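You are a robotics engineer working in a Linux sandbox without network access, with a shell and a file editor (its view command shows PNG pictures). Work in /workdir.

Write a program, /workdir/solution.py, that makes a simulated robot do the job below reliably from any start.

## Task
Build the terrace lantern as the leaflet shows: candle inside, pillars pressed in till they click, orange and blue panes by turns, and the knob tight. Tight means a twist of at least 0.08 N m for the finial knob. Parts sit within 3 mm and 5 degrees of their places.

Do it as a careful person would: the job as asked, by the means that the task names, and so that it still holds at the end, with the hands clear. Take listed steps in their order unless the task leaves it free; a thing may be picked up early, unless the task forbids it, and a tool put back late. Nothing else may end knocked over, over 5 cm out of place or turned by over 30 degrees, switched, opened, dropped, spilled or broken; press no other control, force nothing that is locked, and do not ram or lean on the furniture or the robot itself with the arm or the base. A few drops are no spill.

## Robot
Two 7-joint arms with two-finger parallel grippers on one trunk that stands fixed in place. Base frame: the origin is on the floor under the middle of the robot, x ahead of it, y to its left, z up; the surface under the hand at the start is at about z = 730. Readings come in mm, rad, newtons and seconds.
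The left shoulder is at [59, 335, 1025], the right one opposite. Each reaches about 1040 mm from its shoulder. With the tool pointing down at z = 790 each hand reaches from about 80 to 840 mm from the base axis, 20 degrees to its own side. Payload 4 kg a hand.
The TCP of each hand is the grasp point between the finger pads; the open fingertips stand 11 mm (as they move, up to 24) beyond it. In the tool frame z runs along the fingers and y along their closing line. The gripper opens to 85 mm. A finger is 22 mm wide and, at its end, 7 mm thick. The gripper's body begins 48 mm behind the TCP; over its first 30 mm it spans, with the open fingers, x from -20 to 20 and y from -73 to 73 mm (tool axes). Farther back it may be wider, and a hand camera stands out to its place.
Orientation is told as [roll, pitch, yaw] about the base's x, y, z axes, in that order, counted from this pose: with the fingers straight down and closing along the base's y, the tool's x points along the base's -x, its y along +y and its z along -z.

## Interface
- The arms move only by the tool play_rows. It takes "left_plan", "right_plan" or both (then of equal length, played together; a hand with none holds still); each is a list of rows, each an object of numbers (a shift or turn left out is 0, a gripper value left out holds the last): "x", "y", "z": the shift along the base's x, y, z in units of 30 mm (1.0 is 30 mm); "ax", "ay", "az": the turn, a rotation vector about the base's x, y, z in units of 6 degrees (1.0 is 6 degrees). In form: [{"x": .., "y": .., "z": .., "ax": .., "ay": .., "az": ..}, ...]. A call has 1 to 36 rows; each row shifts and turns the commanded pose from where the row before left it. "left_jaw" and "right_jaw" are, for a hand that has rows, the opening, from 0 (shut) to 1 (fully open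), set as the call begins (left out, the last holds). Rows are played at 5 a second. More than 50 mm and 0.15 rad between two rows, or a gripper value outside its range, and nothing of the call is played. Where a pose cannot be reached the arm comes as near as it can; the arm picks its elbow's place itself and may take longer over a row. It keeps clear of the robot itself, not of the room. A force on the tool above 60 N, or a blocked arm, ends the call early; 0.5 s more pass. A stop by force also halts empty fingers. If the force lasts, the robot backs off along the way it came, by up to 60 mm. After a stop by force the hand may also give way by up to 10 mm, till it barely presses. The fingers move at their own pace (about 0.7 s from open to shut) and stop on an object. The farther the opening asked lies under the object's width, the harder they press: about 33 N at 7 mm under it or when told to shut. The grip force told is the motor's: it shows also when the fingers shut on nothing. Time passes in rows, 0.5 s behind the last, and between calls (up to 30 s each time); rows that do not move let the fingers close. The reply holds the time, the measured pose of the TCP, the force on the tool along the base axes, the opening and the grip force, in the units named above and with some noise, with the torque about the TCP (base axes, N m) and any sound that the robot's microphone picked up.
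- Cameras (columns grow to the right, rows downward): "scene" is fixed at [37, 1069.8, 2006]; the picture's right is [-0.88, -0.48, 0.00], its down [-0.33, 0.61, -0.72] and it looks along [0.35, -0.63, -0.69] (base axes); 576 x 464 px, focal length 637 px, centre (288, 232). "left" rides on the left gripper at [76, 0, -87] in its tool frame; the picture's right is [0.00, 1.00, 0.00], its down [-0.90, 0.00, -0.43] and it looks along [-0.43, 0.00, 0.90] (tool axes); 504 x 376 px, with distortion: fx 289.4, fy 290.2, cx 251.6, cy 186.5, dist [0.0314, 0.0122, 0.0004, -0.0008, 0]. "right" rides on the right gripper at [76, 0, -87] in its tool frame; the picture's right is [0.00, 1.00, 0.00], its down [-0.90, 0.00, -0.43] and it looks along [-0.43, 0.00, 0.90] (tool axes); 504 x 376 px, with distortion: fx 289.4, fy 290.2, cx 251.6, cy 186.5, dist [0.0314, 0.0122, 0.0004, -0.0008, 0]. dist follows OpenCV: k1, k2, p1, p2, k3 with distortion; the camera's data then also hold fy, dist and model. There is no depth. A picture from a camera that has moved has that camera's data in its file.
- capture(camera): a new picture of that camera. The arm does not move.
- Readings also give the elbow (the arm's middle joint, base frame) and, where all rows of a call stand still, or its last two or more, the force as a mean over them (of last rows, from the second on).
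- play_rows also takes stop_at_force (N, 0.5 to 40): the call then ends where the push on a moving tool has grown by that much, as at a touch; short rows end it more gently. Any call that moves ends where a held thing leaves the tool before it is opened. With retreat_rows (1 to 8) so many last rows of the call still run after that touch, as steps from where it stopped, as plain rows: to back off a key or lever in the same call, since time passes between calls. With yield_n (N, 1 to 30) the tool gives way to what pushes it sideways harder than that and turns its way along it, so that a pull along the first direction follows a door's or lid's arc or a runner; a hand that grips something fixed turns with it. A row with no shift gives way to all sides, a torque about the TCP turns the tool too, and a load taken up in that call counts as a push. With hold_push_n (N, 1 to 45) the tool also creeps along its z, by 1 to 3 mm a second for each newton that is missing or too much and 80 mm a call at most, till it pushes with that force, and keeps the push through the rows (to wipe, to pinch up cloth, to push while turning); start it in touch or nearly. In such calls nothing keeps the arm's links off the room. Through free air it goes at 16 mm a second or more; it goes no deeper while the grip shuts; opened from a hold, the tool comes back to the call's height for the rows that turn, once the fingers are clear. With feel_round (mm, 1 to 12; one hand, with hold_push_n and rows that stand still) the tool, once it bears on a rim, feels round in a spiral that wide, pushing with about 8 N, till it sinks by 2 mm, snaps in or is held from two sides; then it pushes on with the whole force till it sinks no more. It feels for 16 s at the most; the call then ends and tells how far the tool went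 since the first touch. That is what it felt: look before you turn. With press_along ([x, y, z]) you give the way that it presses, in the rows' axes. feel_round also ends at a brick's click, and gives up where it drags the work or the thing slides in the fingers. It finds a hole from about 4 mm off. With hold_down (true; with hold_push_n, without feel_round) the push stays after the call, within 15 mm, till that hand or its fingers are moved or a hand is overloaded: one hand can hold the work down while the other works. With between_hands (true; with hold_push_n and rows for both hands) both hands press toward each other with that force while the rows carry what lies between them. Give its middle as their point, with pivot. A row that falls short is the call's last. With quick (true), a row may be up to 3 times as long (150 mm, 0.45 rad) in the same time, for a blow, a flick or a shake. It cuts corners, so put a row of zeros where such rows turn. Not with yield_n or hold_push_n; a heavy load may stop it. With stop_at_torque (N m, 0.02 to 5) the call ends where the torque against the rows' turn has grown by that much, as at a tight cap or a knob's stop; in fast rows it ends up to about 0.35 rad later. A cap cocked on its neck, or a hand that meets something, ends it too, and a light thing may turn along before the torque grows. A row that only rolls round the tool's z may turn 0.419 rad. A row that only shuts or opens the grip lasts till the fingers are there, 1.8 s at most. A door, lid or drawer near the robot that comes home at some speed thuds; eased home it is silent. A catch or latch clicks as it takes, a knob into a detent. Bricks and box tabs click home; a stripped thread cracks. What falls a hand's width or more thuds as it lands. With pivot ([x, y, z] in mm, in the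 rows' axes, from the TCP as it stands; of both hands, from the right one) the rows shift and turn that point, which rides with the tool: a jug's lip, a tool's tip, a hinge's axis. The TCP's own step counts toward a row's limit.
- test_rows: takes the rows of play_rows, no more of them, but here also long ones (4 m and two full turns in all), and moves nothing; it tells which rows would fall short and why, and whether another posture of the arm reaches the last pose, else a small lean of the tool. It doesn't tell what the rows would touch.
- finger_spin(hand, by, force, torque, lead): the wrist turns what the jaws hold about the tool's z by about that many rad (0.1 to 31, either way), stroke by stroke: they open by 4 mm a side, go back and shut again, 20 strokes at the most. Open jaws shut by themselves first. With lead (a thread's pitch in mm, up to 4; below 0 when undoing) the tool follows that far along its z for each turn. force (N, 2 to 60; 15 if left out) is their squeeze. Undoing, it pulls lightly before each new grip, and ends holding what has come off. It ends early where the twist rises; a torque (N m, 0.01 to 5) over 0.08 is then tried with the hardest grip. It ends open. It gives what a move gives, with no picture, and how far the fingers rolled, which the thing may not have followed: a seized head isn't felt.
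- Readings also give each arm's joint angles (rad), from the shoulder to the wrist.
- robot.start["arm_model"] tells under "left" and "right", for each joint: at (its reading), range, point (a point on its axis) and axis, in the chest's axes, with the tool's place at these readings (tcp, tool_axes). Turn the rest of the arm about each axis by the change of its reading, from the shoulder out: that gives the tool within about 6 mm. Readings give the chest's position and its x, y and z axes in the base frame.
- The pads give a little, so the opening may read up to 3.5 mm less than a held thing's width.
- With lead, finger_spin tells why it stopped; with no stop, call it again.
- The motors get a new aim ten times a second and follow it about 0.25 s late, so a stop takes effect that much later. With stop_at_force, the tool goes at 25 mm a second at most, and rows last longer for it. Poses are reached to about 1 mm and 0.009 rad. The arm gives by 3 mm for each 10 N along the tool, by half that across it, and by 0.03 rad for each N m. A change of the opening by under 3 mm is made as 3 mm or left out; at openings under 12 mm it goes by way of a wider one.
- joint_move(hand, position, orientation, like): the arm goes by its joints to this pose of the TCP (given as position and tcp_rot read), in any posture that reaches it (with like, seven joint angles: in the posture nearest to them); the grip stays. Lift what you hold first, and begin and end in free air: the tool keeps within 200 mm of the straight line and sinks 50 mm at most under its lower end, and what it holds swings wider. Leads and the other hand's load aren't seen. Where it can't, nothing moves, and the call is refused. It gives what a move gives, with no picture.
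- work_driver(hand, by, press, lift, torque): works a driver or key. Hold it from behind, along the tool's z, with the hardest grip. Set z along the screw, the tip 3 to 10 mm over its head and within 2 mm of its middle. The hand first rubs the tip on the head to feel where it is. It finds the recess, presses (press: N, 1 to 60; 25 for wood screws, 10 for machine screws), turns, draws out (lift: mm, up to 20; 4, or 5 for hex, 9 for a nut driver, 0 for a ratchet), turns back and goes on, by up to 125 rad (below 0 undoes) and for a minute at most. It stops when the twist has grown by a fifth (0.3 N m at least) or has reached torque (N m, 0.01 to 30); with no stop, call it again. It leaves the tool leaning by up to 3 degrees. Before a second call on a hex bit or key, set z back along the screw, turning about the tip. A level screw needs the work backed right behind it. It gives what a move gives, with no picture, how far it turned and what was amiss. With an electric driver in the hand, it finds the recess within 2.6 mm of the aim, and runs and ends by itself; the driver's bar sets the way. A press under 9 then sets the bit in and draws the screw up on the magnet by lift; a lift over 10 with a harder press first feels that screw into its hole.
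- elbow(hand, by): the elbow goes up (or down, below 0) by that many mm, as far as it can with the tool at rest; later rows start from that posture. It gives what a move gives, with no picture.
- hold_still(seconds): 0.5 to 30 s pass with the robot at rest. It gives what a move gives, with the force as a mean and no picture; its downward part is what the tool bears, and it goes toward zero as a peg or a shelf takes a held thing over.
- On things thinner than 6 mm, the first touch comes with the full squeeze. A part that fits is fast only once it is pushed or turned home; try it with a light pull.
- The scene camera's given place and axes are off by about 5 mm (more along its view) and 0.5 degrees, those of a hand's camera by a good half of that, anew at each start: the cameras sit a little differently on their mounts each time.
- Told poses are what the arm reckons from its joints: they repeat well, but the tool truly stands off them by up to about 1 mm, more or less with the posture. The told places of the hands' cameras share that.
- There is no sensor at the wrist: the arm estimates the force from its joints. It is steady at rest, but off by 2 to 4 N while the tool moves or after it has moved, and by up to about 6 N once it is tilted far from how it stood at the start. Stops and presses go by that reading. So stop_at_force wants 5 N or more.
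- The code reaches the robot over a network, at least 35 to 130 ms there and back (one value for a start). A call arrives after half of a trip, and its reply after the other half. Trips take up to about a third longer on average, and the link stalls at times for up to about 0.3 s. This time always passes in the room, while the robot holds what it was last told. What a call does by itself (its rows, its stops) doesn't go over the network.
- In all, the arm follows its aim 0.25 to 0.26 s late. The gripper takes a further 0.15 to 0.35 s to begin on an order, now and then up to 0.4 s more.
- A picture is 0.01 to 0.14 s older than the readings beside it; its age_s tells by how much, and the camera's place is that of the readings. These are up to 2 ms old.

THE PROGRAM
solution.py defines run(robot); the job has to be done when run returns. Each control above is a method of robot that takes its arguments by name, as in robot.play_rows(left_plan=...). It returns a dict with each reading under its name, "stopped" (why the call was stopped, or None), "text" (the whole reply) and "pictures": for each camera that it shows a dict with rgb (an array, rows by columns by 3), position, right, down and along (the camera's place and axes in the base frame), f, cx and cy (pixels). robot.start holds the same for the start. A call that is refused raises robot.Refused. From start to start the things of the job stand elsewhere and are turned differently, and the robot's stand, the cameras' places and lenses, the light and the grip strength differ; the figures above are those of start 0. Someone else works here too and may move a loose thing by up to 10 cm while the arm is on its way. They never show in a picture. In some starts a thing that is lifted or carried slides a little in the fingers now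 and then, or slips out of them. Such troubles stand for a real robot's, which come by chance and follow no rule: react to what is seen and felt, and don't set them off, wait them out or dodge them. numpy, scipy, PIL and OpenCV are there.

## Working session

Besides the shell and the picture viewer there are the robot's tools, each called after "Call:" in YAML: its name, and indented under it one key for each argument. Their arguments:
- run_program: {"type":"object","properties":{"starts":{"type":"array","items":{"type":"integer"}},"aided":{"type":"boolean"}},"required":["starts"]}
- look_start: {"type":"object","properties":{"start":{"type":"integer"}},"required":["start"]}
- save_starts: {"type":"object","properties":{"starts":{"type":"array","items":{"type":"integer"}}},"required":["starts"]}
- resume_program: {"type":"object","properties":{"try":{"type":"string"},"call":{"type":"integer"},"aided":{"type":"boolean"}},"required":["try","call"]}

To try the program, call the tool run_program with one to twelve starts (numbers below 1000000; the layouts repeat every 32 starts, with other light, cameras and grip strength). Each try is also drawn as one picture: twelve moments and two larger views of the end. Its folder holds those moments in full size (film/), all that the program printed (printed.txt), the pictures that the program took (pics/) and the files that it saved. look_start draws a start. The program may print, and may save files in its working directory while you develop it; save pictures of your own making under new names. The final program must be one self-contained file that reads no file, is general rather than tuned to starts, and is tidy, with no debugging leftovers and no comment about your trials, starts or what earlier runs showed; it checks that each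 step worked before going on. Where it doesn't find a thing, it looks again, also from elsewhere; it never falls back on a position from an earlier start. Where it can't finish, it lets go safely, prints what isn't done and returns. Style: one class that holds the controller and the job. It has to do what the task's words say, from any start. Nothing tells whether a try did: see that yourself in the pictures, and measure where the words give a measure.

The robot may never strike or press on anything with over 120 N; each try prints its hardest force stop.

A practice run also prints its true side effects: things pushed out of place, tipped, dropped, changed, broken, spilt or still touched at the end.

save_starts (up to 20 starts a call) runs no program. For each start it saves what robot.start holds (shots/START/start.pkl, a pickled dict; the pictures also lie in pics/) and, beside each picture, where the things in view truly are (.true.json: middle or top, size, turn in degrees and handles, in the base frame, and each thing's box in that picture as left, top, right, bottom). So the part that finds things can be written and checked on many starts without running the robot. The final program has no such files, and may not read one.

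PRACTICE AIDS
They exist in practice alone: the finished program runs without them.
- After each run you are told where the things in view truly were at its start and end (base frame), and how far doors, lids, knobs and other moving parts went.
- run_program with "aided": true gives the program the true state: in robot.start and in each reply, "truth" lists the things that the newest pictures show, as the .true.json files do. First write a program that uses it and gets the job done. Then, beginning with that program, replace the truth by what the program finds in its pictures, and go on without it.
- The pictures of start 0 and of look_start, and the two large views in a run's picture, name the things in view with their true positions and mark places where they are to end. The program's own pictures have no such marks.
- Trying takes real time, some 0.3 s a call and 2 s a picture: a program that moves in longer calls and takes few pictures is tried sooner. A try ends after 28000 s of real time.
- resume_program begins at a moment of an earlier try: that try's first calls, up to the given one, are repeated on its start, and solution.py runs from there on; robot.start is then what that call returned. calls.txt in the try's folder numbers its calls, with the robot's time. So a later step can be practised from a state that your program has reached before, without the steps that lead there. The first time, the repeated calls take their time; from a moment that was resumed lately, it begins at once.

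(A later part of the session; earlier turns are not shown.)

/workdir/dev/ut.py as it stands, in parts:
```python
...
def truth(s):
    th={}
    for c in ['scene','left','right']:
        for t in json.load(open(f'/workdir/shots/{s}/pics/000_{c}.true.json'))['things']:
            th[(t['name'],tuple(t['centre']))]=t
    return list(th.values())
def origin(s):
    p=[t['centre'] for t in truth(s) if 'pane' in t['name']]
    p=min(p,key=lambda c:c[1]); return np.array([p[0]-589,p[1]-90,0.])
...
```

View /workdir/v/a.png

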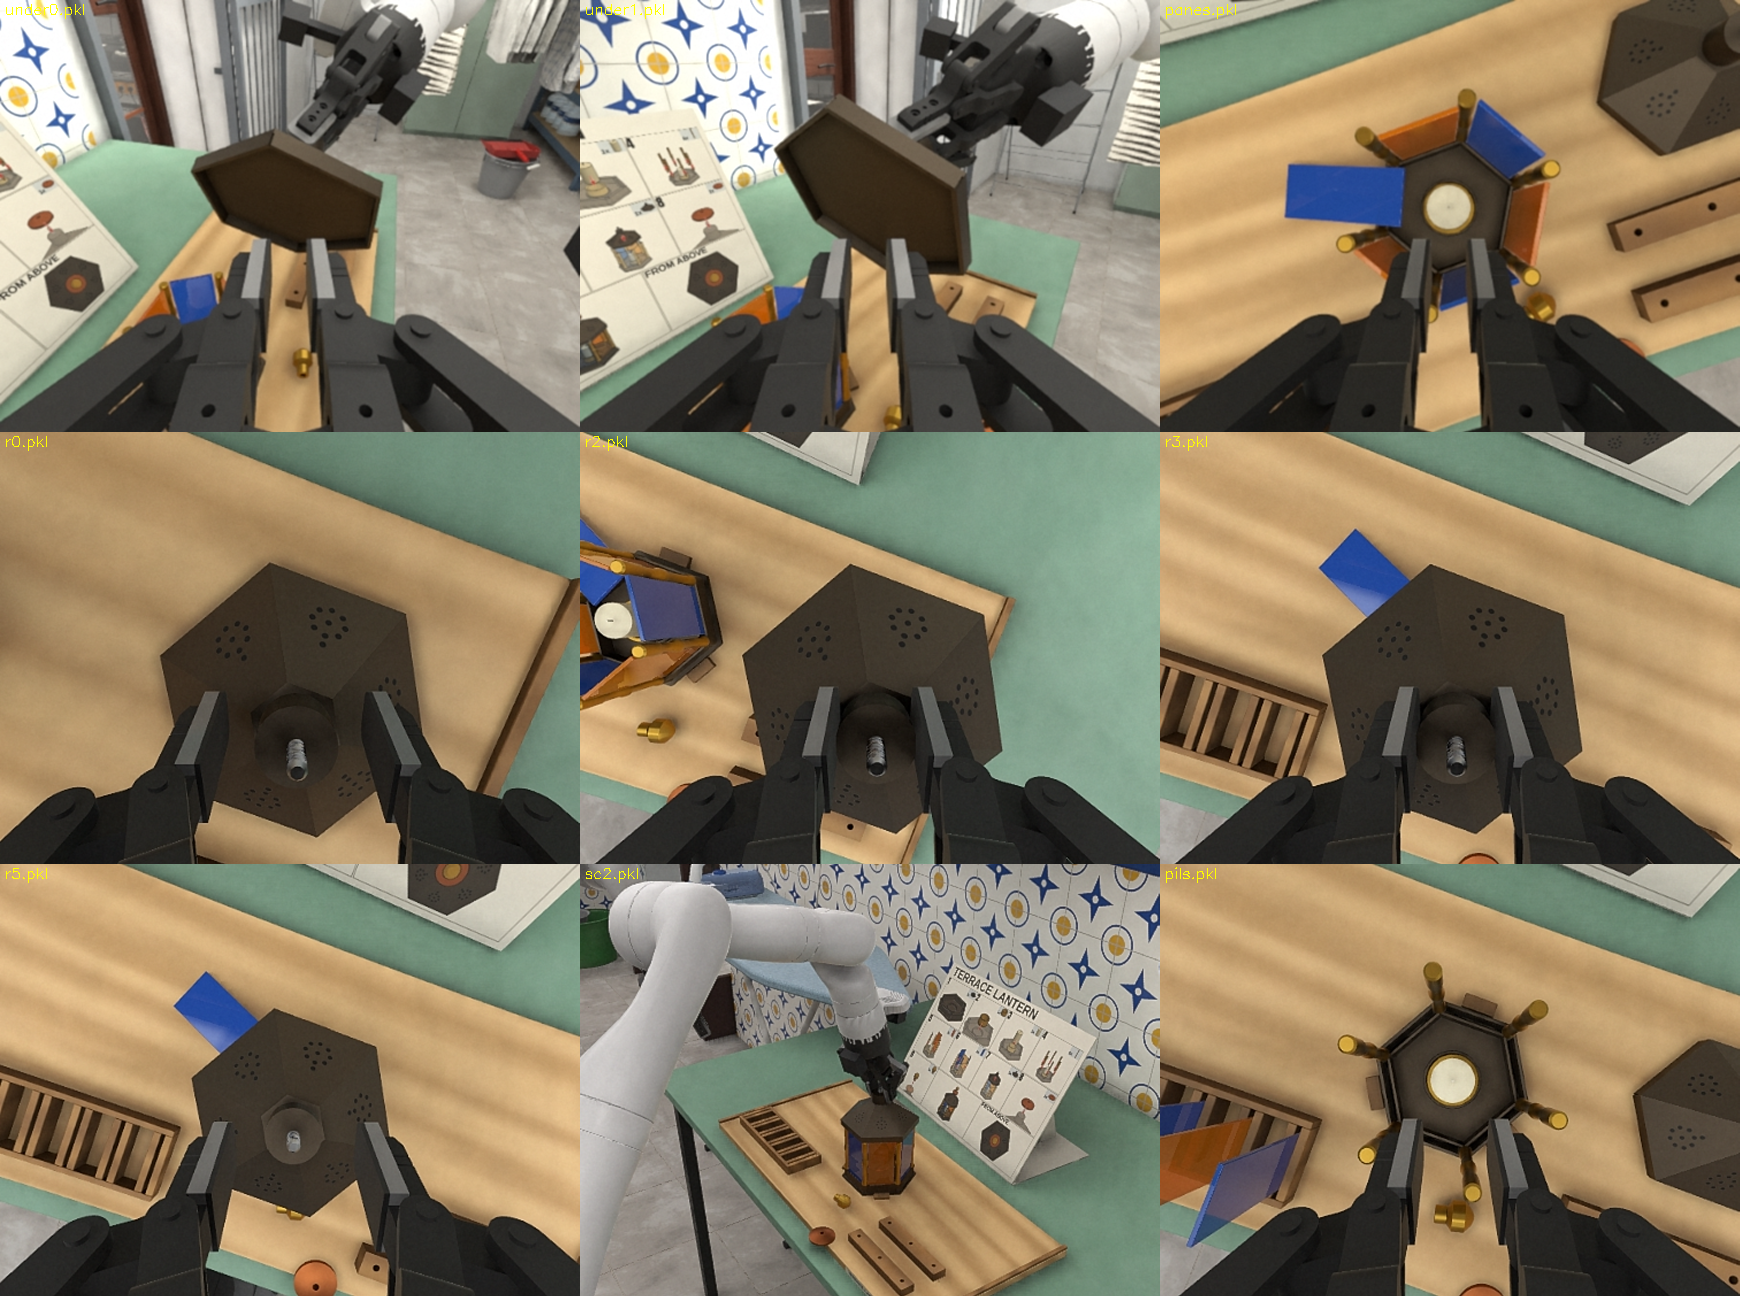

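```bash
cd /workdir; ls; ls dev runs; cat dev/lib1.py; cat dev/ut.py
```

```text
dev
pics
runs
shots
solution.py
start0
v
dev:
cal1.npy
e1.py
e2.py
e3.py
e4.py
e5.py
g1.py
last.sh
lib0.py
lib1.py
mk.sh
sheet.py
ut.py

runs:
002_start1
004_start1
005_start1
006_start1
007_start1
008_start1
009_start1
010_start1
import numpy as np, cv2, pickle, time
from scipy.spatial.transform import Rotation as Rot
R0 = np.diag([-1., 1., -1.])
CAM = np.array([76., 0, -87])
def rz(a): return Rot.from_euler('z', a, degrees=True).as_matrix()
def ry(a): return Rot.from_euler('y', a, degrees=True).as_matrix()
def rx(a): return Rot.from_euler('x', a, degrees=True).as_matrix()
def down(yaw=0, pitch=0, roll=0): return rz(yaw) @ ry(pitch) @ rx(roll) @ R0
def tool(phi, th): return rz(phi) @ ry(-th) @ np.diag([1., -1., -1.])
def rv(R): return Rot.from_matrix(R).as_rotvec()
def mr(w): return Rot.from_rotvec(w).as_matrix()
SH={'left':np.array([59.,335,1025]),'right':np.array([59.,-335,1025])}
def reach(h,p,R): return np.linalg.norm(np.array(p)-R[:,2]*309.5-SH[h])
class Bot:
    def __init__(s, robot):
        s.r = robot; s.last = robot.hold_still(seconds=0.5)
        s.cmd = {h: s.pose(h) for h in ('left','right')}
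    def pose(s, h):
        return np.array(s.last[h+'_position'], float), Rot.from_euler('xyz', s.last[h+'_tcp_rot']).as_matrix() @ R0
    def say(s,h,tag=''):
        l=s.last
        ex=[x[:12] if 'force on the tool changed' in x else x[:150] for x in l['text'].split('\n') if not x.startswith(('left_','right_','chest','time')) and 'joints allow' not in x]
        print(tag,'t=%.1f'%l['time'],l[h+'_position'],'F',l[h+'_force'],'T',l[h+'_ft_torque'],'gap',l[h+'_finger_gap'],l[h+'_grip_force'],ex or '')
    def play(s, h, rows, jaw=None, contact=False, **k):
        for i in range(0, len(rows), 36):
            a = {h+'_plan': [dict(zip(('x','y','z','ax','ay','az'), map(float, np.r_[r[:3]/30, np.degrees(r[3:])/6]))) for r in rows[i:i+36]]}
            if jaw is not None: a[h+'_jaw'] = float(np.clip(jaw/85, 0, 1))
            s.last = s.r.play_rows(**a, **k)
            p,R=s.cmd[h]
            for r in rows[i:i+36]: p=p+r[:3]; R=mr(r[3:])@R
            q,Q=s.pose(h)
            bad='out of reach' in s.last['text']
            if bad: s.say(h,'!!REACH')
            if s.last['stopped'] or bad or 'hold_push_n' in k or 'yield_n' in k or 'pivot' in k: s.cmd[h]=(q,Q); break
            if not contact:
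                g=0.2 if np.linalg.norm(q-p)<1.8 else 1.0
                if g==1: print('   resync',h,(q-p).round(1))
                p=p+g*(q-p); R=mr(g*rv(Q@R.T))@R
            s.cmd[h]=(p,R)
        return s.last
    def rows(s, h, p, R=None, step=40, ang=0.13, still=0):
        p0, Ra = s.cmd[h]
        d = np.array(p, float) - p0
        w = np.zeros(3) if R is None else rv(R @ Ra.T)
        n = int(max(1, np.ceil(np.linalg.norm(d)/step), np.ceil(np.linalg.norm(w)/ang)))
        return [np.r_[d,w]/n]*n + [np.zeros(6)]*still
    def go(s, h, p, R=None, jaw=None, step=40, ang=0.13, still=0, **k):
        return s.play(h, s.rows(h, p, R, step, ang, still), jaw, **k)
    def rel(s, h, d, jaw=None, step=40, still=0, **k):
        return s.go(h, s.cmd[h][0]+np.array(d), None, jaw, step, still=still, **k)
    def jaw(s, h, w, n=1): return s.play(h, [np.zeros(6)]*n, w)
    def hold(s,t=0.5): s.last=s.r.hold_still(seconds=t)
    def fine(s,h,p,R,off=(0,0,0),n=4,tol=0.3):
        p=np.array(p,float); off=np.array(off,float); loc=R.T@off
        s.go(h,p,R,still=1)
        for i in range(n):
            q,Q=s.pose(h); e=p+off-q-Q@loc
            if np.linalg.norm(e[:2])<tol: break
            s.rel(h,0.7*e,still=1)
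        q,Q=s.pose(h)
        return (p+off-q-Q@loc).round(2),i
    def snap(s, h, name=None):
        pic = s.r.capture(camera=h)['pictures'][h]
        if name:
            rec = dict(pic); rec['read'] = {k:v for k,v in s.last.items() if k!='pictures'}
            pickle.dump(rec, open(name+'.pkl','wb'))
        return pic
    def look(s, h, tgt, dist, R, name=None):
        ax = R @ np.array([-0.4297, 0, 0.903])
        s.go(h, np.array(tgt) - ax*dist - R @ CAM, R, still=1)
        return s.snap(h, name)
Z=np.zeros(6)
B=np.array([693.7,-10.2])
def sock(a): return B+58*np.array([np.cos(np.radians(a)),np.sin(np.radians(a))])
import pickle,json,numpy as np,cv2
def start(s): return pickle.load(open(f'/workdir/shots/{s}/start.pkl','rb'))
def truth(s):
    th={}
    for c in ['scene','left','right']:
        for t in json.load(open(f'/workdir/shots/{s}/pics/000_{c}.true.json'))['things']:
            th[(t['name'],tuple(t['centre']))]=t
    return list(th.values())
def origin(s):
    p=[t['centre'] for t in truth(s) if 'pane' in t['name']]
    p=min(p,key=lambda c:c[1]); return np.array([p[0]-589,p[1]-90,0.])
def proj(pic,P):
    P=np.asarray(P,float); d=P-pic['position']
    z=d@pic['along']; x=d@pic['right']/z; y=d@pic['down']/z
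    if 'dist' in pic:
        k1,k2,p1,p2,k3=pic['dist']; r2=x*x+y*y; g=1+k1*r2+k2*r2*r2+k3*r2**3
        x,y=x*g+2*p1*x*y+p2*(r2+2*x*x), y*g+p1*(r2+2*y*y)+2*p2*x*y
    return np.stack([pic['f']*x+pic['cx'],pic.get('fy',pic['f'])*y+pic['cy']],-1)
def ortho(pic,xr,yr,z,res=1.0):
    X,Y=np.meshgrid(np.arange(xr[1],xr[0],-res),np.arange(yr[1],yr[0],-res),indexing='ij')
    uv=proj(pic,np.stack([X,Y,np.full_like(X,z)],-1)).astype(np.float32)
    return cv2.remap(pic['rgb'],uv[...,0],uv[...,1],cv2.INTER_CUBIC)
def grid(ims,cols):
    ims=list(ims)
    while len(ims)%cols: ims.append(np.zeros_like(ims[0]))
    return np.vstack([np.hstack(ims[i:i+cols]) for i in range(0,len(ims),cols)])
def save(f,im): cv2.imwrite('/workdir/v/'+f,np.ascontiguousarray(im[:,:,::-1]))
from scipy.spatial.transform import Rotation as Rot
from scipy.optimize import least_squares
from scipy.ndimage import map_coordinates, gaussian_filter
def load(f): return pickle.load(open('/workdir/runs/'+f+'.pkl','rb'))
def corr(pic,c):
    """camera corrected by c = (shift in camera axes, rotvec in camera axes)"""
    A=np.stack([pic['right'],pic['down'],pic['along']],1)
    U,_,V=np.linalg.svd(A);A=U@V
    q=dict(pic); q['position']=pic['position']+A@c[:3]
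    B=A@Rot.from_rotvec(c[3:6]).as_matrix()
    q['right'],q['down'],q['along']=B.T
    return q
def ray(pic,uv):
    K=np.array([[pic['f'],0,pic['cx']],[0,pic.get('fy',pic['f']),pic['cy']],[0,0,1]])
    n=cv2.undistortPoints(np.asarray(uv,float).reshape(-1,1,2),K,np.asarray(pic.get('dist',np.zeros(5)),float)).reshape(-1,2)
    return n[:,:1]*pic['right']+n[:,1:]*pic['down']+pic['along']
def onz(pic,uv,z):
    d=ray(pic,uv); return pic['position']+d*((z-pic['position'][2])/d[:,2:])
def samp(im,uv): return map_coordinates(im,[uv[...,1],uv[...,0]],order=1,mode='nearest')
R0=np.diag([-1.,1,-1])
def fk(m,q,chest=np.array([0,0,1024.85])):
    Rm=np.eye(3);t=np.zeros(3);ax=[];pt=[]
    for a,p,q0,qi in zip(m['axis'],m['point'],m['at'],q):
        a=np.array(a);a=a/np.linalg.norm(a);p=np.array(p)
        ax.append(Rm@a);pt.append(Rm@p+t+chest)
        Q=Rot.from_rotvec(a*(qi-q0)).as_matrix()
        t=t+Rm@(p-Q@p);Rm=Rm@Q
    return Rm@np.array(m['tcp'])+t+chest,Rm@np.array(m['tool_axes']).T,np.array(ax),np.array(pt)
def plane(pic,O,eu,ev,ur,vr,res,gain=1,gridmm=10,gamma=1):
    U,V=np.meshgrid(np.arange(ur[0],ur[1],res),np.arange(vr[1],vr[0],-res))
    uv=proj(pic,np.array(O,float)+U[...,None]*np.array(eu)+V[...,None]*np.array(ev)).astype(np.float32)
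    im=cv2.remap(pic['rgb'],uv[...,0],uv[...,1],cv2.INTER_CUBIC).astype(float)
    im=np.clip(255*(im*gain/255)**gamma,0,255).astype(np.uint8)
    ov=im.copy()
    for u in range(int(np.ceil(ur[0]/gridmm))*gridmm,int(ur[1]),gridmm):
        x=int(round((u-ur[0])/res)); cv2.line(ov,(x,0),(x,9999),(0,255,255),1); cv2.putText(im,str(u),(x+2,10),0,0.35,(255,255,255),1)
    for v in range(int(np.ceil(vr[0]/gridmm))*gridmm,int(vr[1]),gridmm):
        y=int(round((vr[1]-v)/res)); cv2.line(ov,(0,y),(9999,y),(0,255,255),1); cv2.putText(im,str(v),(2,y-2),0,0.35,(255,255,255),1)
    return cv2.addWeighted(im,0.75,ov,0.25,0)
def pad(ims):
    H=max(i.shape[0] for i in ims);W=max(i.shape[1] for i in ims)
    return [cv2.copyMakeBorder(i,0,H-i.shape[0],0,W-i.shape[1],0) for i in ims]
def hcat(ims):
    H=max(i.shape[0] for i in ims)
    return np.hstack([cv2.copyMakeBorder(i,0,H-i.shape[0],0,4,0) for i in ims])
def vcat(ims):
    W=max(i.shape[1] for i in ims)
    return np.vstack([cv2.copyMakeBorder(i,0,4,0,W-i.shape[1],0) for i in ims])
def side(pic,O,ur,vr,res,**k):
    d=np.array(O,float)-pic['position']; d[2]=0; d/=np.linalg.norm(d)
    return plane(pic,O,[d[1],-d[0],0],[0,0,1],ur,vr,res,**k)
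```

```bash
cd /workdir; cat dev/e5.py; cat dev/e4.py; cat dev/sheet.py; cat dev/mk.sh dev/last.sh; cat dev/g1.py
```

```text
def run(robot):
    b = Bot(robot)
    h='right'
    R=tool(20,20)
    DN=[0,0,-1]
    for k,(src,a,off) in enumerate([((564,-145),30,(0,0)),((624,-205),330,(0,0)),((564,-205),90,(-2.5,0)),((624,-265),270,(0,-3)),((564,-265),150,(0,0))]):
        p=b.cmd[h][0]; b.go(h,[p[0],p[1],900]); b.go(h,[*src,900],R,jaw=30); b.go(h,[*src,843],R)
        b.jaw(h,0); b.rel(h,[0,0,20],step=10); b.rel(h,[0,0,110])
        S=sock(a)+off
        b.go(h,[*S,975],R); print(k,off,b.fine(h,[*S,864],R,(0,0,-95),n=1))
        b.rel(h,[0,0,-25],step=4,stop_at_force=5); b.say(h,'down')
        if b.pose(h)[0][2]>853:
            b.play(h,[Z]*2,hold_push_n=20,feel_round=5,press_along=DN); b.say(h,'feel')
        for F in (16,22):
            if 'snap' in b.last['text']: break
            b.rel(h,[0,0,-24],step=2,stop_at_force=F); b.say(h,'press%d'%F)
        b.jaw(h,25); b.say(h,'open')
    b.rel(h,[0,0,60]); b.look(h,[*B,800],230,tool(20,25),'pils')
    b.go(h,[500,-330,950],R)
    h='left'
    th=25
    for k,(y,a,phi,off) in enumerate([(128,240,-30,(0,0)),(242,120,30,(1.2,0)),(280,0,None,(0,0)),(90,180,-90,(0,1.5)),(166,60,-30,(-1.2,0)),(204,300,30,(1,-1.5))]):
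        n=np.array([np.cos(np.radians(a)),np.sin(np.radians(a))])
        C=B+50.2*n+off[1]*n+off[0]*np.array([-n[1],n[0]])
        if phi is None: Rp=tool(-90,th); Rq=tool(0,th); z=849-9+24; w=62; wc=30
        else: Rp=tool(0,th+5); Rq=tool(phi,th+5); z=849; w=22; wc=0
        p=b.cmd[h][0]; b.go(h,[p[0],p[1],900]); b.go(h,[589,y,900],Rp,jaw=w); b.go(h,[589,y,z],Rp)
        b.jaw(h,wc); b.rel(h,[0,0,25],step=10); b.rel(h,[0,0,100])
        b.go(h,[*C,z+125],Rq); print(k,a,off,b.fine(h,[*C,z+25],Rq,(0,0,745-z),n=1)); b.say(h,'over')
        b.rel(h,[0,0,-25],step=4,stop_at_force=5); dz=b.pose(h)[0][2]-z; b.say(h,'down %.1f'%dz)
        if dz>18:
            p0=b.pose(h)[0]; t=np.array([-n[1],n[0],0]); n3=np.r_[n,0]
            for sweep in [(t,2.0),(n3,2.0),(t+n3*.6,2.5),(t-n3*.6,2.5)]:
                e=sweep[0]*sweep[1]
                pts=np.array([b.cmd[h][0]]+[p0+[0,0,-3.5]+e*u for u in (0,.33,.66,1,1,.66,.33,0,-.33,-.66,-1,-1,-.5,0)])
                b.play(h,[np.r_[d,0,0,0] for d in np.diff(pts,axis=0)],contact=True); b.say(h,'  sweep %.1f'%(b.pose(h)[0][2]-z))
                if b.pose(h)[0][2]<p0[2]-2: break
            b.rel(h,[0,0,-25],step=4,stop_at_force=5); b.say(h,'down2 %.1f'%(b.pose(h)[0][2]-z))
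        b.jaw(h,w-8 if phi is not None else w); b.say(h,'open'); b.rel(h,[0,0,50])
    b.look(h,[*B,800],230,tool(-20,25),'panes')
    b.go(h,[500,300,980],tool(-15,22))
    h='right'
    R=tool(20,20)
    b.go(h,[734,-225,900],R,jaw=50); b.go(h,[734,-225,814],R,still=1); b.snap(h,'r0'); b.jaw(h,15); b.say(h,'grip'); b.snap(h,'r1')
    b.rel(h,[0,0,170]); b.hold(); b.say(h,'lifted'); b.snap(h,'r2')
    b.go(h,[600,-80,1020],R); b.go(h,[600,-80,1020],rx(65)@R,ang=0.08,still=1)
    C=np.array([600,-80,1020])+rx(65)@[0,0,-69]
    b.look('left',C,230,tool(-75,80),'under0'); b.look('left',C,200,tool(-55,90),'under1'); b.go('left',[500,300,980],tool(-15,22))
    b.go(h,[600,-80,1020],R,ang=0.08); b.go(h,[*B,980],R); print(b.fine(h,[*B,932],R,(0,0,-69),n=2)); b.snap(h,'r3'); b.snap('scene','sc2')
    b.rel(h,[0,0,-25],step=3,stop_at_force=6); b.say(h,'down'); b.snap(h,'r4')
    b.jaw(h,45); b.rel(h,[0,0,50],still=1); b.snap(h,'r5')
    b.go(h,[560,-100,980],R)
def run(robot):
    b = Bot(robot)
    h='right'
    R=tool(20,20)
    for k,(src,a,off) in enumerate([((564,-145),30,(1.0,0)),((624,-205),330,(0,1.5)),((564,-205),90,(-2.0,0)),((624,-265),270,(2,2)),((564,-265),150,(0,0))]):
        p=b.cmd[h][0]; b.go(h,[p[0],p[1],900]); b.go(h,[*src,900],R,jaw=30); b.fine(h,[*src,843],R)
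        b.jaw(h,0); b.rel(h,[0,0,20],step=10); b.rel(h,[0,0,110])
        if k==0:
            b.go(h,[560,-20,980],R,still=1)
            b.look('left',[560,-20,915],190,tool(-50,75),'tip'); b.go('left',[500,300,980],tool(-15,22))
        S=sock(a)+off
        b.go(h,[*S,975],R); print(k,off,b.fine(h,[*S,864],R,(0,0,-95)))
        b.rel(h,[0,0,-25],step=2,stop_at_force=5); b.say(h,'down')
        b.play(h,[Z]*2,hold_push_n=20,feel_round=4,press_along=[0,0,-1]); b.say(h,'feel'); b.hold(); b.say(h,'after')
        b.jaw(h,25); b.say(h,'open')
    b.rel(h,[0,0,60]); b.look(h,[*B,800],230,tool(20,25),'pils')
    b.go(h,[500,-330,950],R)
    h='left'
    th=25
    for k,(y,a,phi) in enumerate([(128,240,-30),(242,120,30),(280,0,None),(90,180,-90),(166,60,-30),(204,300,30)]):
        C=B+50.2*np.array([np.cos(np.radians(a)),np.sin(np.radians(a))])
        if phi is None: Rp=tool(-90,th); Rq=tool(0,th); z=849-9+24; w=62; wc=30
        else: Rp=tool(0,th); Rq=tool(phi,th); z=849; w=22; wc=0
        p=b.cmd[h][0]; b.go(h,[p[0],p[1],900]); b.go(h,[589,y,900],Rp,jaw=w); b.snap(h,'pa%d'%k); b.fine(h,[589,y,z],Rp)
        b.snap(h,'pb%d'%k)
        b.jaw(h,wc); b.say(h,'grip'); b.rel(h,[0,0,25],step=10); b.rel(h,[0,0,100])
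        b.go(h,[*C,z+125],Rq); print(k,a,b.fine(h,[*C,z+25],Rq,(0,0,745-z))); b.say(h,'over'); b.snap(h,'pc%d'%k)
        b.rel(h,[0,0,-25],step=2,stop_at_force=5); b.say(h,'down %.1f'%(b.pose(h)[0][2]-z))
        b.jaw(h,w-8 if phi is not None else w); b.say(h,'open'); b.rel(h,[0,0,50],still=1); b.snap(h,'pd%d'%k)
    b.look(h,[*B,800],230,tool(-20,25),'panes')
    b.go(h,[500,300,980],tool(-15,22))
import sys,pickle,numpy as np,cv2
# usage: sheet.py out scale cols rot files...
out,sc,cols,rot=sys.argv[1],float(sys.argv[2]),int(sys.argv[3]),int(sys.argv[4])
ims=[]
for f in sys.argv[5:]:
    crop=None
    if ':' in f: f,c=f.split(':'); crop=list(map(int,c.split(',')))
    im=pickle.load(open(f,'rb'))['rgb'][:,:,::-1] if f.endswith('.pkl') else cv2.imread(f)
    if crop: im=im[crop[1]:crop[3],crop[0]:crop[2]]
    if rot: im=im[::-1,::-1]
    im=cv2.resize(np.ascontiguousarray(im),None,fx=sc,fy=sc,interpolation=cv2.INTER_CUBIC)
    cv2.putText(im,f.split('/')[-1],(4,14),0,0.5,(0,255,255),1)
    ims.append(im)
H=max(i.shape[0] for i in ims);W=max(i.shape[1] for i in ims)
ims=[cv2.copyMakeBorder(i,0,H-i.shape[0],0,W-i.shape[1],0) for i in ims]
while len(ims)%cols: ims.append(np.zeros_like(ims[0]))
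cv2.imwrite(out,np.vstack([np.hstack(ims[i:i+cols]) for i in range(0,len(ims),cols)]))
#!/bin/bash
cd /workdir/dev && cat "$@" > /workdir/solution.py
#!/bin/bash
cd /workdir; date; D=$(ls -d runs/*/ | tail -1); echo $D; cat ${D}printed.txt | cut -c1-${1:-300}
from ut import *
pics=[load('006_start1/b%d'%i) for i in range(11)]+[load('005_start1/base%d'%i) for i in range(3)]
def sockets(g): a=np.radians(30+60*np.arange(6))+g[4]; return np.c_[g[0]+g[3]*np.cos(a),g[1]+g[3]*np.sin(a),np.full(6,g[2])]
a=np.linspace(0,2*np.pi,24,endpoint=False); circ=np.c_[np.cos(a),np.sin(a),0*a]
def find(pic,S,rng):
    g=gaussian_filter(pic['rgb'].astype(float).mean(2),0.6); g=np.minimum(g,np.percentile(samp(g,proj(pic,S.mean(0)+circ*30)),50)*1.3)
    out=[]
    for s in S:
        c=proj(pic,s); ring=proj(pic,s+circ*4.9)-c; disc=np.vstack([proj(pic,s+circ*r)-c for r in (1.5,3.0)])
        best=c
        for st,n in ((0.5,rng*2),(0.1,5)):
            o=np.stack(np.meshgrid(np.arange(-n,n+1),np.arange(-n,n+1)),-1).reshape(-1,2)*st+best
            sc=samp(g,o[:,None]+ring).mean(1)-samp(g,o[:,None]+disc).mean(1)
            best=o[sc.argmax()]
        out.append(best)
    return np.array(out)
x=np.r_[684,-10,770,56,0,np.zeros(6)]
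def coarse(pic,x):
    g=gaussian_filter(pic['rgb'].astype(float).mean(2),0.8); g=np.minimum(g,55)
    best=(-9,)
    for R in np.arange(54,66,0.7):
        S=sockets([x[0],x[1],x[2],R,0]); ring=proj(pic,S[:,None]+circ[::2]*4.9); disc=proj(pic,S[:,None]+circ[::2]*2)
        o=np.stack(np.meshgrid(np.arange(-14,15),np.arange(-14,15)),-1).reshape(-1,1,1,2)
        sc=np.sort(samp(g,o+ring),2)[:,:,:7].mean((1,2))-samp(g,o+disc).mean((1,2))
        if sc.max()>best[0]: best=(sc.max(),proj(pic,S)+o[sc.argmax(),0],R)
    return onz(pic,best[1],x[2])
for it,rng in enumerate((2,2,2)):
    obs=[find(corr(p,x[5:]),sockets(x) if it else coarse(p,x),rng) for p in pics]
    f=lambda x:np.concatenate([(proj(corr(p,x[5:]),sockets(x))-o).ravel() for p,o in zip(pics,obs)])
    r=least_squares(f,x,loss='soft_l1',f_scale=0.5); x=r.x
    print(np.round(x[:8],2),np.degrees(x[8:]).round(2),np.sqrt((r.fun**2).mean()))
R=r.fun.reshape(-1,6,2); print(R.mean(1).round(2).tolist(), (R-R.mean(1,keepdims=True)).std((1,2)).round(2))
np.save('cal1.npy',x)
ims=[np.clip(ortho(corr(p,x[5:]),(x[0]-70,x[0]+70),(x[1]-70,x[1]+70),x[2],0.15).astype(float)*2.5,0,255).astype(np.uint8) for p in (pics[3],pics[10])]
save('a.png',grid(ims,2))
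m=start(1)['arm_model']['right']
J=[]
for p in pics:
    rd=p['read']; R=Rot.from_euler('xyz',rd['right_tcp_rot']).as_matrix()@R0
    P,Rf,ax,pt=fk(m,rd['right_joint angles']); J.append((ax,pt))
    A=np.stack([p['right'],p['down'],p['along']],1)
    print((R.T@(p['position']-rd['right_position'])).round(2),(R.T@A)[:,2].round(4),(P-rd['right_position']).round(1),np.degrees(Rot.from_matrix(Rf@R.T).as_rotvec()).round(2),p['age_s'])
def cj(p,j,x):
    q=corr(p,x[5:11]); q['f']=q['f']*(1+x[18]);q['fy']=q['fy']*(1+x[18])
    w=(j[0]*x[11:18,None]); q['position']=q['position']+np.cross(w,q['position']-j[1]).sum(0)
    Q=Rot.from_rotvec(w.sum(0)).as_matrix()
    for k in ('right','down','along'): q[k]=Q@q[k]
    return q
for sj,sf in ((1e-6,0.03),(0.002,1e-6),(0.002,0.03)):
    f=lambda x:np.concatenate([(proj(cj(p,j,x),sockets(x))-o).ravel() for p,o,j in zip(pics,obs,J)]+[x[11:18]/sj*0.3,x[18:]/sf*0.3])
    r=least_squares(f,np.r_[x[:11],np.zeros(8)],loss='soft_l1',f_scale=0.5,x_scale='jac'); y=r.x
    print(np.round(y[:8],2),np.degrees(y[8:18]).round(2),y[18].round(4),np.sqrt((r.fun**2).mean()))
    R=r.fun[:-8].reshape(-1,6,2); print(R.mean(1).round(2).tolist())
```

View /workdir/start0/pics/000_scene.png

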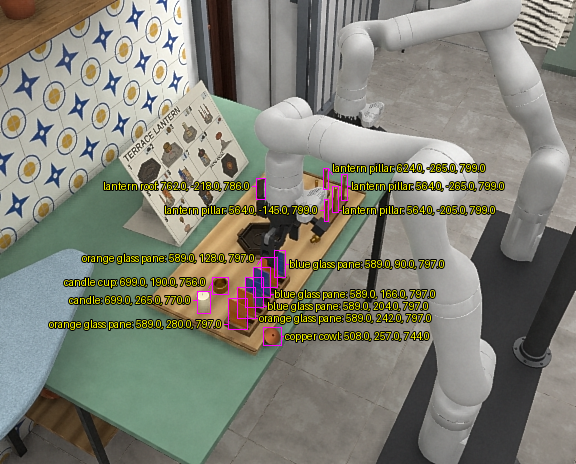

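```bash
cd /workdir; ls runs/006_start1 runs/010_start1 runs/005_start1; python dev/sheet.py v/a.png 1 3 1 runs/006_start1/k0.pkl runs/006_start1/k1.pkl runs/006_start1/k2.pkl runs/006_start1/k3.pkl runs/006_start1/k4.pkl runs/006_start1/c0.pkl runs/006_start1/c1.pkl runs/006_start1/c2.pkl runs/006_start1/r1.pkl; tail -5 runs/010_start1/calls.txt; python - <<'E'
import sys; sys.path.insert(0,'dev')
from ut import *
for s in range(32):
    o=origin(s); T=truth(s)
    out=[]
    for nm in ('cup','candle','cowl','roof','knob'):
        t=[x for x in T if (x['name']=='candle' if nm=='candle' else nm in x['name'])]
        if t: t=t[0]; out.append('%s %s %s'%(nm,np.round(np.array(t['centre'])-o).astype(int).tolist(), {k:v for k,v in t.items() if k in('turn','turned','tilt','tilted','turn_deg')}))
    print(s,o[:2],*out)
print(truth(0)[0])
E
```

```text
runs/005_start1:
base0.pkl
base1.pkl
base2.pkl
calls.txt
cup.pkl
film
film.png
knob.pkl
leaf.pkl
leaf1.pkl
leaf2.pkl
leaf3.pkl
leaf4.pkl
panes.pkl
pics
pil.pkl
printed.txt
roof.pkl
solution.py

runs/006_start1:
b0.pkl
b1.pkl
b10.pkl
b2.pkl
b3.pkl
b4.pkl
b5.pkl
b6.pkl
b7.pkl
b8.pkl
b9.pkl
c0.pkl
c1.pkl
c2.pkl
calls.txt
film
film.png
k0.pkl
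k1.pkl
k2.pkl
k3.pkl
k4.pkl
p0.pkl
p1.pkl
p2.pkl
pics
printed.txt
r0.pkl
r1.pkl
r2.pkl
r3.pkl
solution.py

runs/010_start1:
calls.txt
film
film.png
panes.pkl
pics
pils.pkl
printed.txt
r0.pkl
r1.pkl
r2.pkl
r3.pkl
r4.pkl
r5.pkl
sc2.pkl
solution.py
under0.pkl
under1.pkl
270 395.0 s capture
271 396.2 s play_rows
272 397.4 s play_rows
273 397.4 s capture
274 399.1 s play_rows
0 [0. 0.] cup [699, 190, 756] {'tilt': 0} candle [699, 265, 770] {'tilt': 0} cowl [508, 257, 744] {'tilt': 28} roof [762, -218, 786] {'tilt': 0}
1 [0. 0.] cup [699, 190, 756] {'tilt': 0} candle [699, 265, 770] {'tilt': 0} cowl [521, -99, 749] {'tilt': 0} roof [734, -225, 786] {'tilt': 0}
2 [0. 0.] cup [699, 190, 756] {'tilt': 0} candle [746, 296, 770] {'tilt': 0} cowl [699, 115, 749] {'tilt': 0} roof [777, -259, 786] {'tilt': 0}
3 [  0. 150.] cup [583, -37, 756] {'tilt': 0} candle [670, 296, 770] {'tilt': 0} cowl [526, 140, 749] {'tilt': 0} roof [734, -270, 786] {'tilt': 0}
4 [  0. -50.] cup [520, 81, 756] {'tilt': 0} candle [699, 265, 770] {'tilt': 0} cowl [510, -111, 745] {'tilt': 31} roof [734, -225, 786] {'tilt': 0}
5 [ 0. 50.] cup [509, 219, 750] {'tilt': 40} candle [699, 265, 770] {'tilt': 0} cowl [510, 73, 745] {'tilt': 30} roof [750, -256, 786] {'tilt': 0}
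6 [0. 0.] cup [521, 159, 756] {'tilt': 0} candle [699, 265, 770] {'tilt': 0} cowl [802, -57, 749] {'tilt': 0} roof [768, -244, 786] {'tilt': 0}
7 [50. 50.] cup [543, 16, 756] {'tilt': 0} candle [699, 265, 770] {'tilt': 0} cowl [515, 101, 748] {'tilt': 41} roof [718, -231, 786] {'tilt': 0}
8 [ 50. 100.] cup [521, 151, 756] {'tilt': 0} candle [776, 295, 770] {'tilt': 0} cowl [699, 115, 749] {'tilt': 0} roof [745, -227, 786] {'tilt': 0}
9 [50. 50.] cup [699, 190, 756] {'tilt': 0} candle [699, 265, 770] {'tilt': 0} cowl [699, 115, 749] {'tilt': 0} roof [734, -225, 786] {'tilt': 0}
10 [  0. 100.] cup [544, -9, 756] {'tilt': 0} candle [699, 265, 770] {'tilt': 0} cowl [699, 115, 749] {'tilt': 0} roof [747, -262, 786] {'tilt': 0}
11 [0. 0.] cup [699, 190, 756] {'tilt': 0} candle [699, 265, 770] {'tilt': 0} cowl [806, -57, 749] {'tilt': 0} roof [738, -264, 786] {'tilt': 0}
12 [50.  0.] cup [699, 190, 756] {'tilt': 0} candle [699, 265, 770] {'tilt': 0} cowl [541, 34, 749] {'tilt': 0} roof [718, -244, 786] {'tilt': 0}
13 [50. 50.] cup [509, 282, 751] {'tilt': 40} candle [699, 265, 770] {'tilt': 0} cowl [699, 115, 749] {'tilt': 0} roof [728, -264, 786] {'tilt': 0}
14 [ 50. 100.] cup [817, -47, 756] {'tilt': 0} candle [699, 265, 770] {'tilt': 0} cowl [512, 171, 746] {'tilt': 33} roof [723, -237, 786] {'tilt': 0}
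15 [  0. 100.] cup [699, 190, 756] {'tilt': 0} candle [699, 265, 770] {'tilt': 0} cowl [509, 136, 744] {'tilt': 29} roof [744, -251, 786] {'tilt': 0}
16 [50. 50.] cup [509, 65, 751] {'tilt': 42} candle [699, 265, 770] {'tilt': 0} cowl [699, 115, 749] {'tilt': 0} roof [746, -249, 786] {'tilt': 0}
17 [ 50. 150.] cup [699, 190, 756] {'tilt': 0} candle [699, 265, 770] {'tilt': 0} cowl [699, 115, 749] {'tilt': 0} roof [753, -216, 786] {'tilt': 0}
18 [  0. -50.] cup [524, 38, 756] {'tilt': 0} candle [699, 265, 770] {'tilt': 0} cowl [699, 115, 749] {'tilt': 0} roof [734, -225, 786] {'tilt': 0}
19 [50.  0.] cup [699, 190, 756] {'tilt': 0} candle [699, 265, 770] {'tilt': 0} cowl [794, -71, 749] {'tilt': 0} roof [730, -258, 786] {'tilt': 0}
20 [100. 100.] cup [520, 247, 756] {'tilt': 0} candle [699, 265, 770] {'tilt': 0} cowl [514, 50, 747] {'tilt': 39} roof [771, -212, 786] {'tilt': 0}
21 [  0. 150.] cup [699, 190, 756] {'tilt': 0} candle [699, 265, 770] {'tilt': 0} cowl [699, 115, 749] {'tilt': 0} roof [734, -225, 786] {'tilt': 0}
22 [0. 0.] cup [699, 190, 756] {'tilt': 0} candle [699, 265, 770] {'tilt': 0} cowl [516, 149, 748] {'tilt': 41} roof [734, -225, 786] {'tilt': 0}
23 [  0. 100.] cup [506, 145, 750] {'tilt': 34} candle [722, 295, 770] {'tilt': 0} cowl [521, 220, 749] {'tilt': 0} roof [757, -246, 786] {'tilt': 0}
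24 [0. 0.] cup [699, 190, 756] {'tilt': 0} candle [699, 265, 770] {'tilt': 0} cowl [513, 54, 746] {'tilt': 35} roof [721, -260, 786] {'tilt': 0}
25 [50. 50.] cup [699, 190, 756] {'tilt': 0} candle [699, 265, 770] {'tilt': 0} cowl [699, 115, 749] {'tilt': 0} roof [733, -241, 786] {'tilt': 0}
26 [50.  0.] cup [522, 199, 756] {'tilt': 0} candle [699, 265, 770] {'tilt': 0} cowl [515, 107, 748] {'tilt': 41} roof [765, -220, 786] {'tilt': 0}
27 [  0. -50.] cup [506, 231, 750] {'tilt': 34} candle [699, 265, 770] {'tilt': 0} cowl [529, -14, 749] {'tilt': 0} roof [734, -225, 786] {'tilt': 0}
28 [50.  0.] cup [699, 190, 756] {'tilt': 0} candle [699, 265, 770] {'tilt': 0} cowl [520, 58, 749] {'tilt': 0} roof [728, -218, 786] {'tilt': 0}
29 [0. 0.] cup [575, -23, 756] {'tilt': 0} candle [699, 265, 770] {'tilt': 0} cowl [803, -53, 749] {'tilt': 0} roof [734, -225, 786] {'tilt': 0}
30 [ 50. 150.] cup [699, 190, 756] {'tilt': 0} candle [699, 265, 770] {'tilt': 0} cowl [555, 5, 749] {'tilt': 0} roof [755, -252, 786] {'tilt': 0}
31 [ 50. 100.] cup [532, 86, 756] {'tilt': 0} candle [699, 265, 770] {'tilt': 0} cowl [699, 115, 749] {'tilt': 0} roof [762, -260, 786] {'tilt': 0}
{'name': 'candle cup', 'centre': [699.0, 190.0, 756.0], 'size': [40.0, 40.0, 22.0], 'yaw': -90.0, 'tilt': 0, 'foot_top_z': [745.0, 767.0], 'box': [475, 231, 509, 264]}
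```

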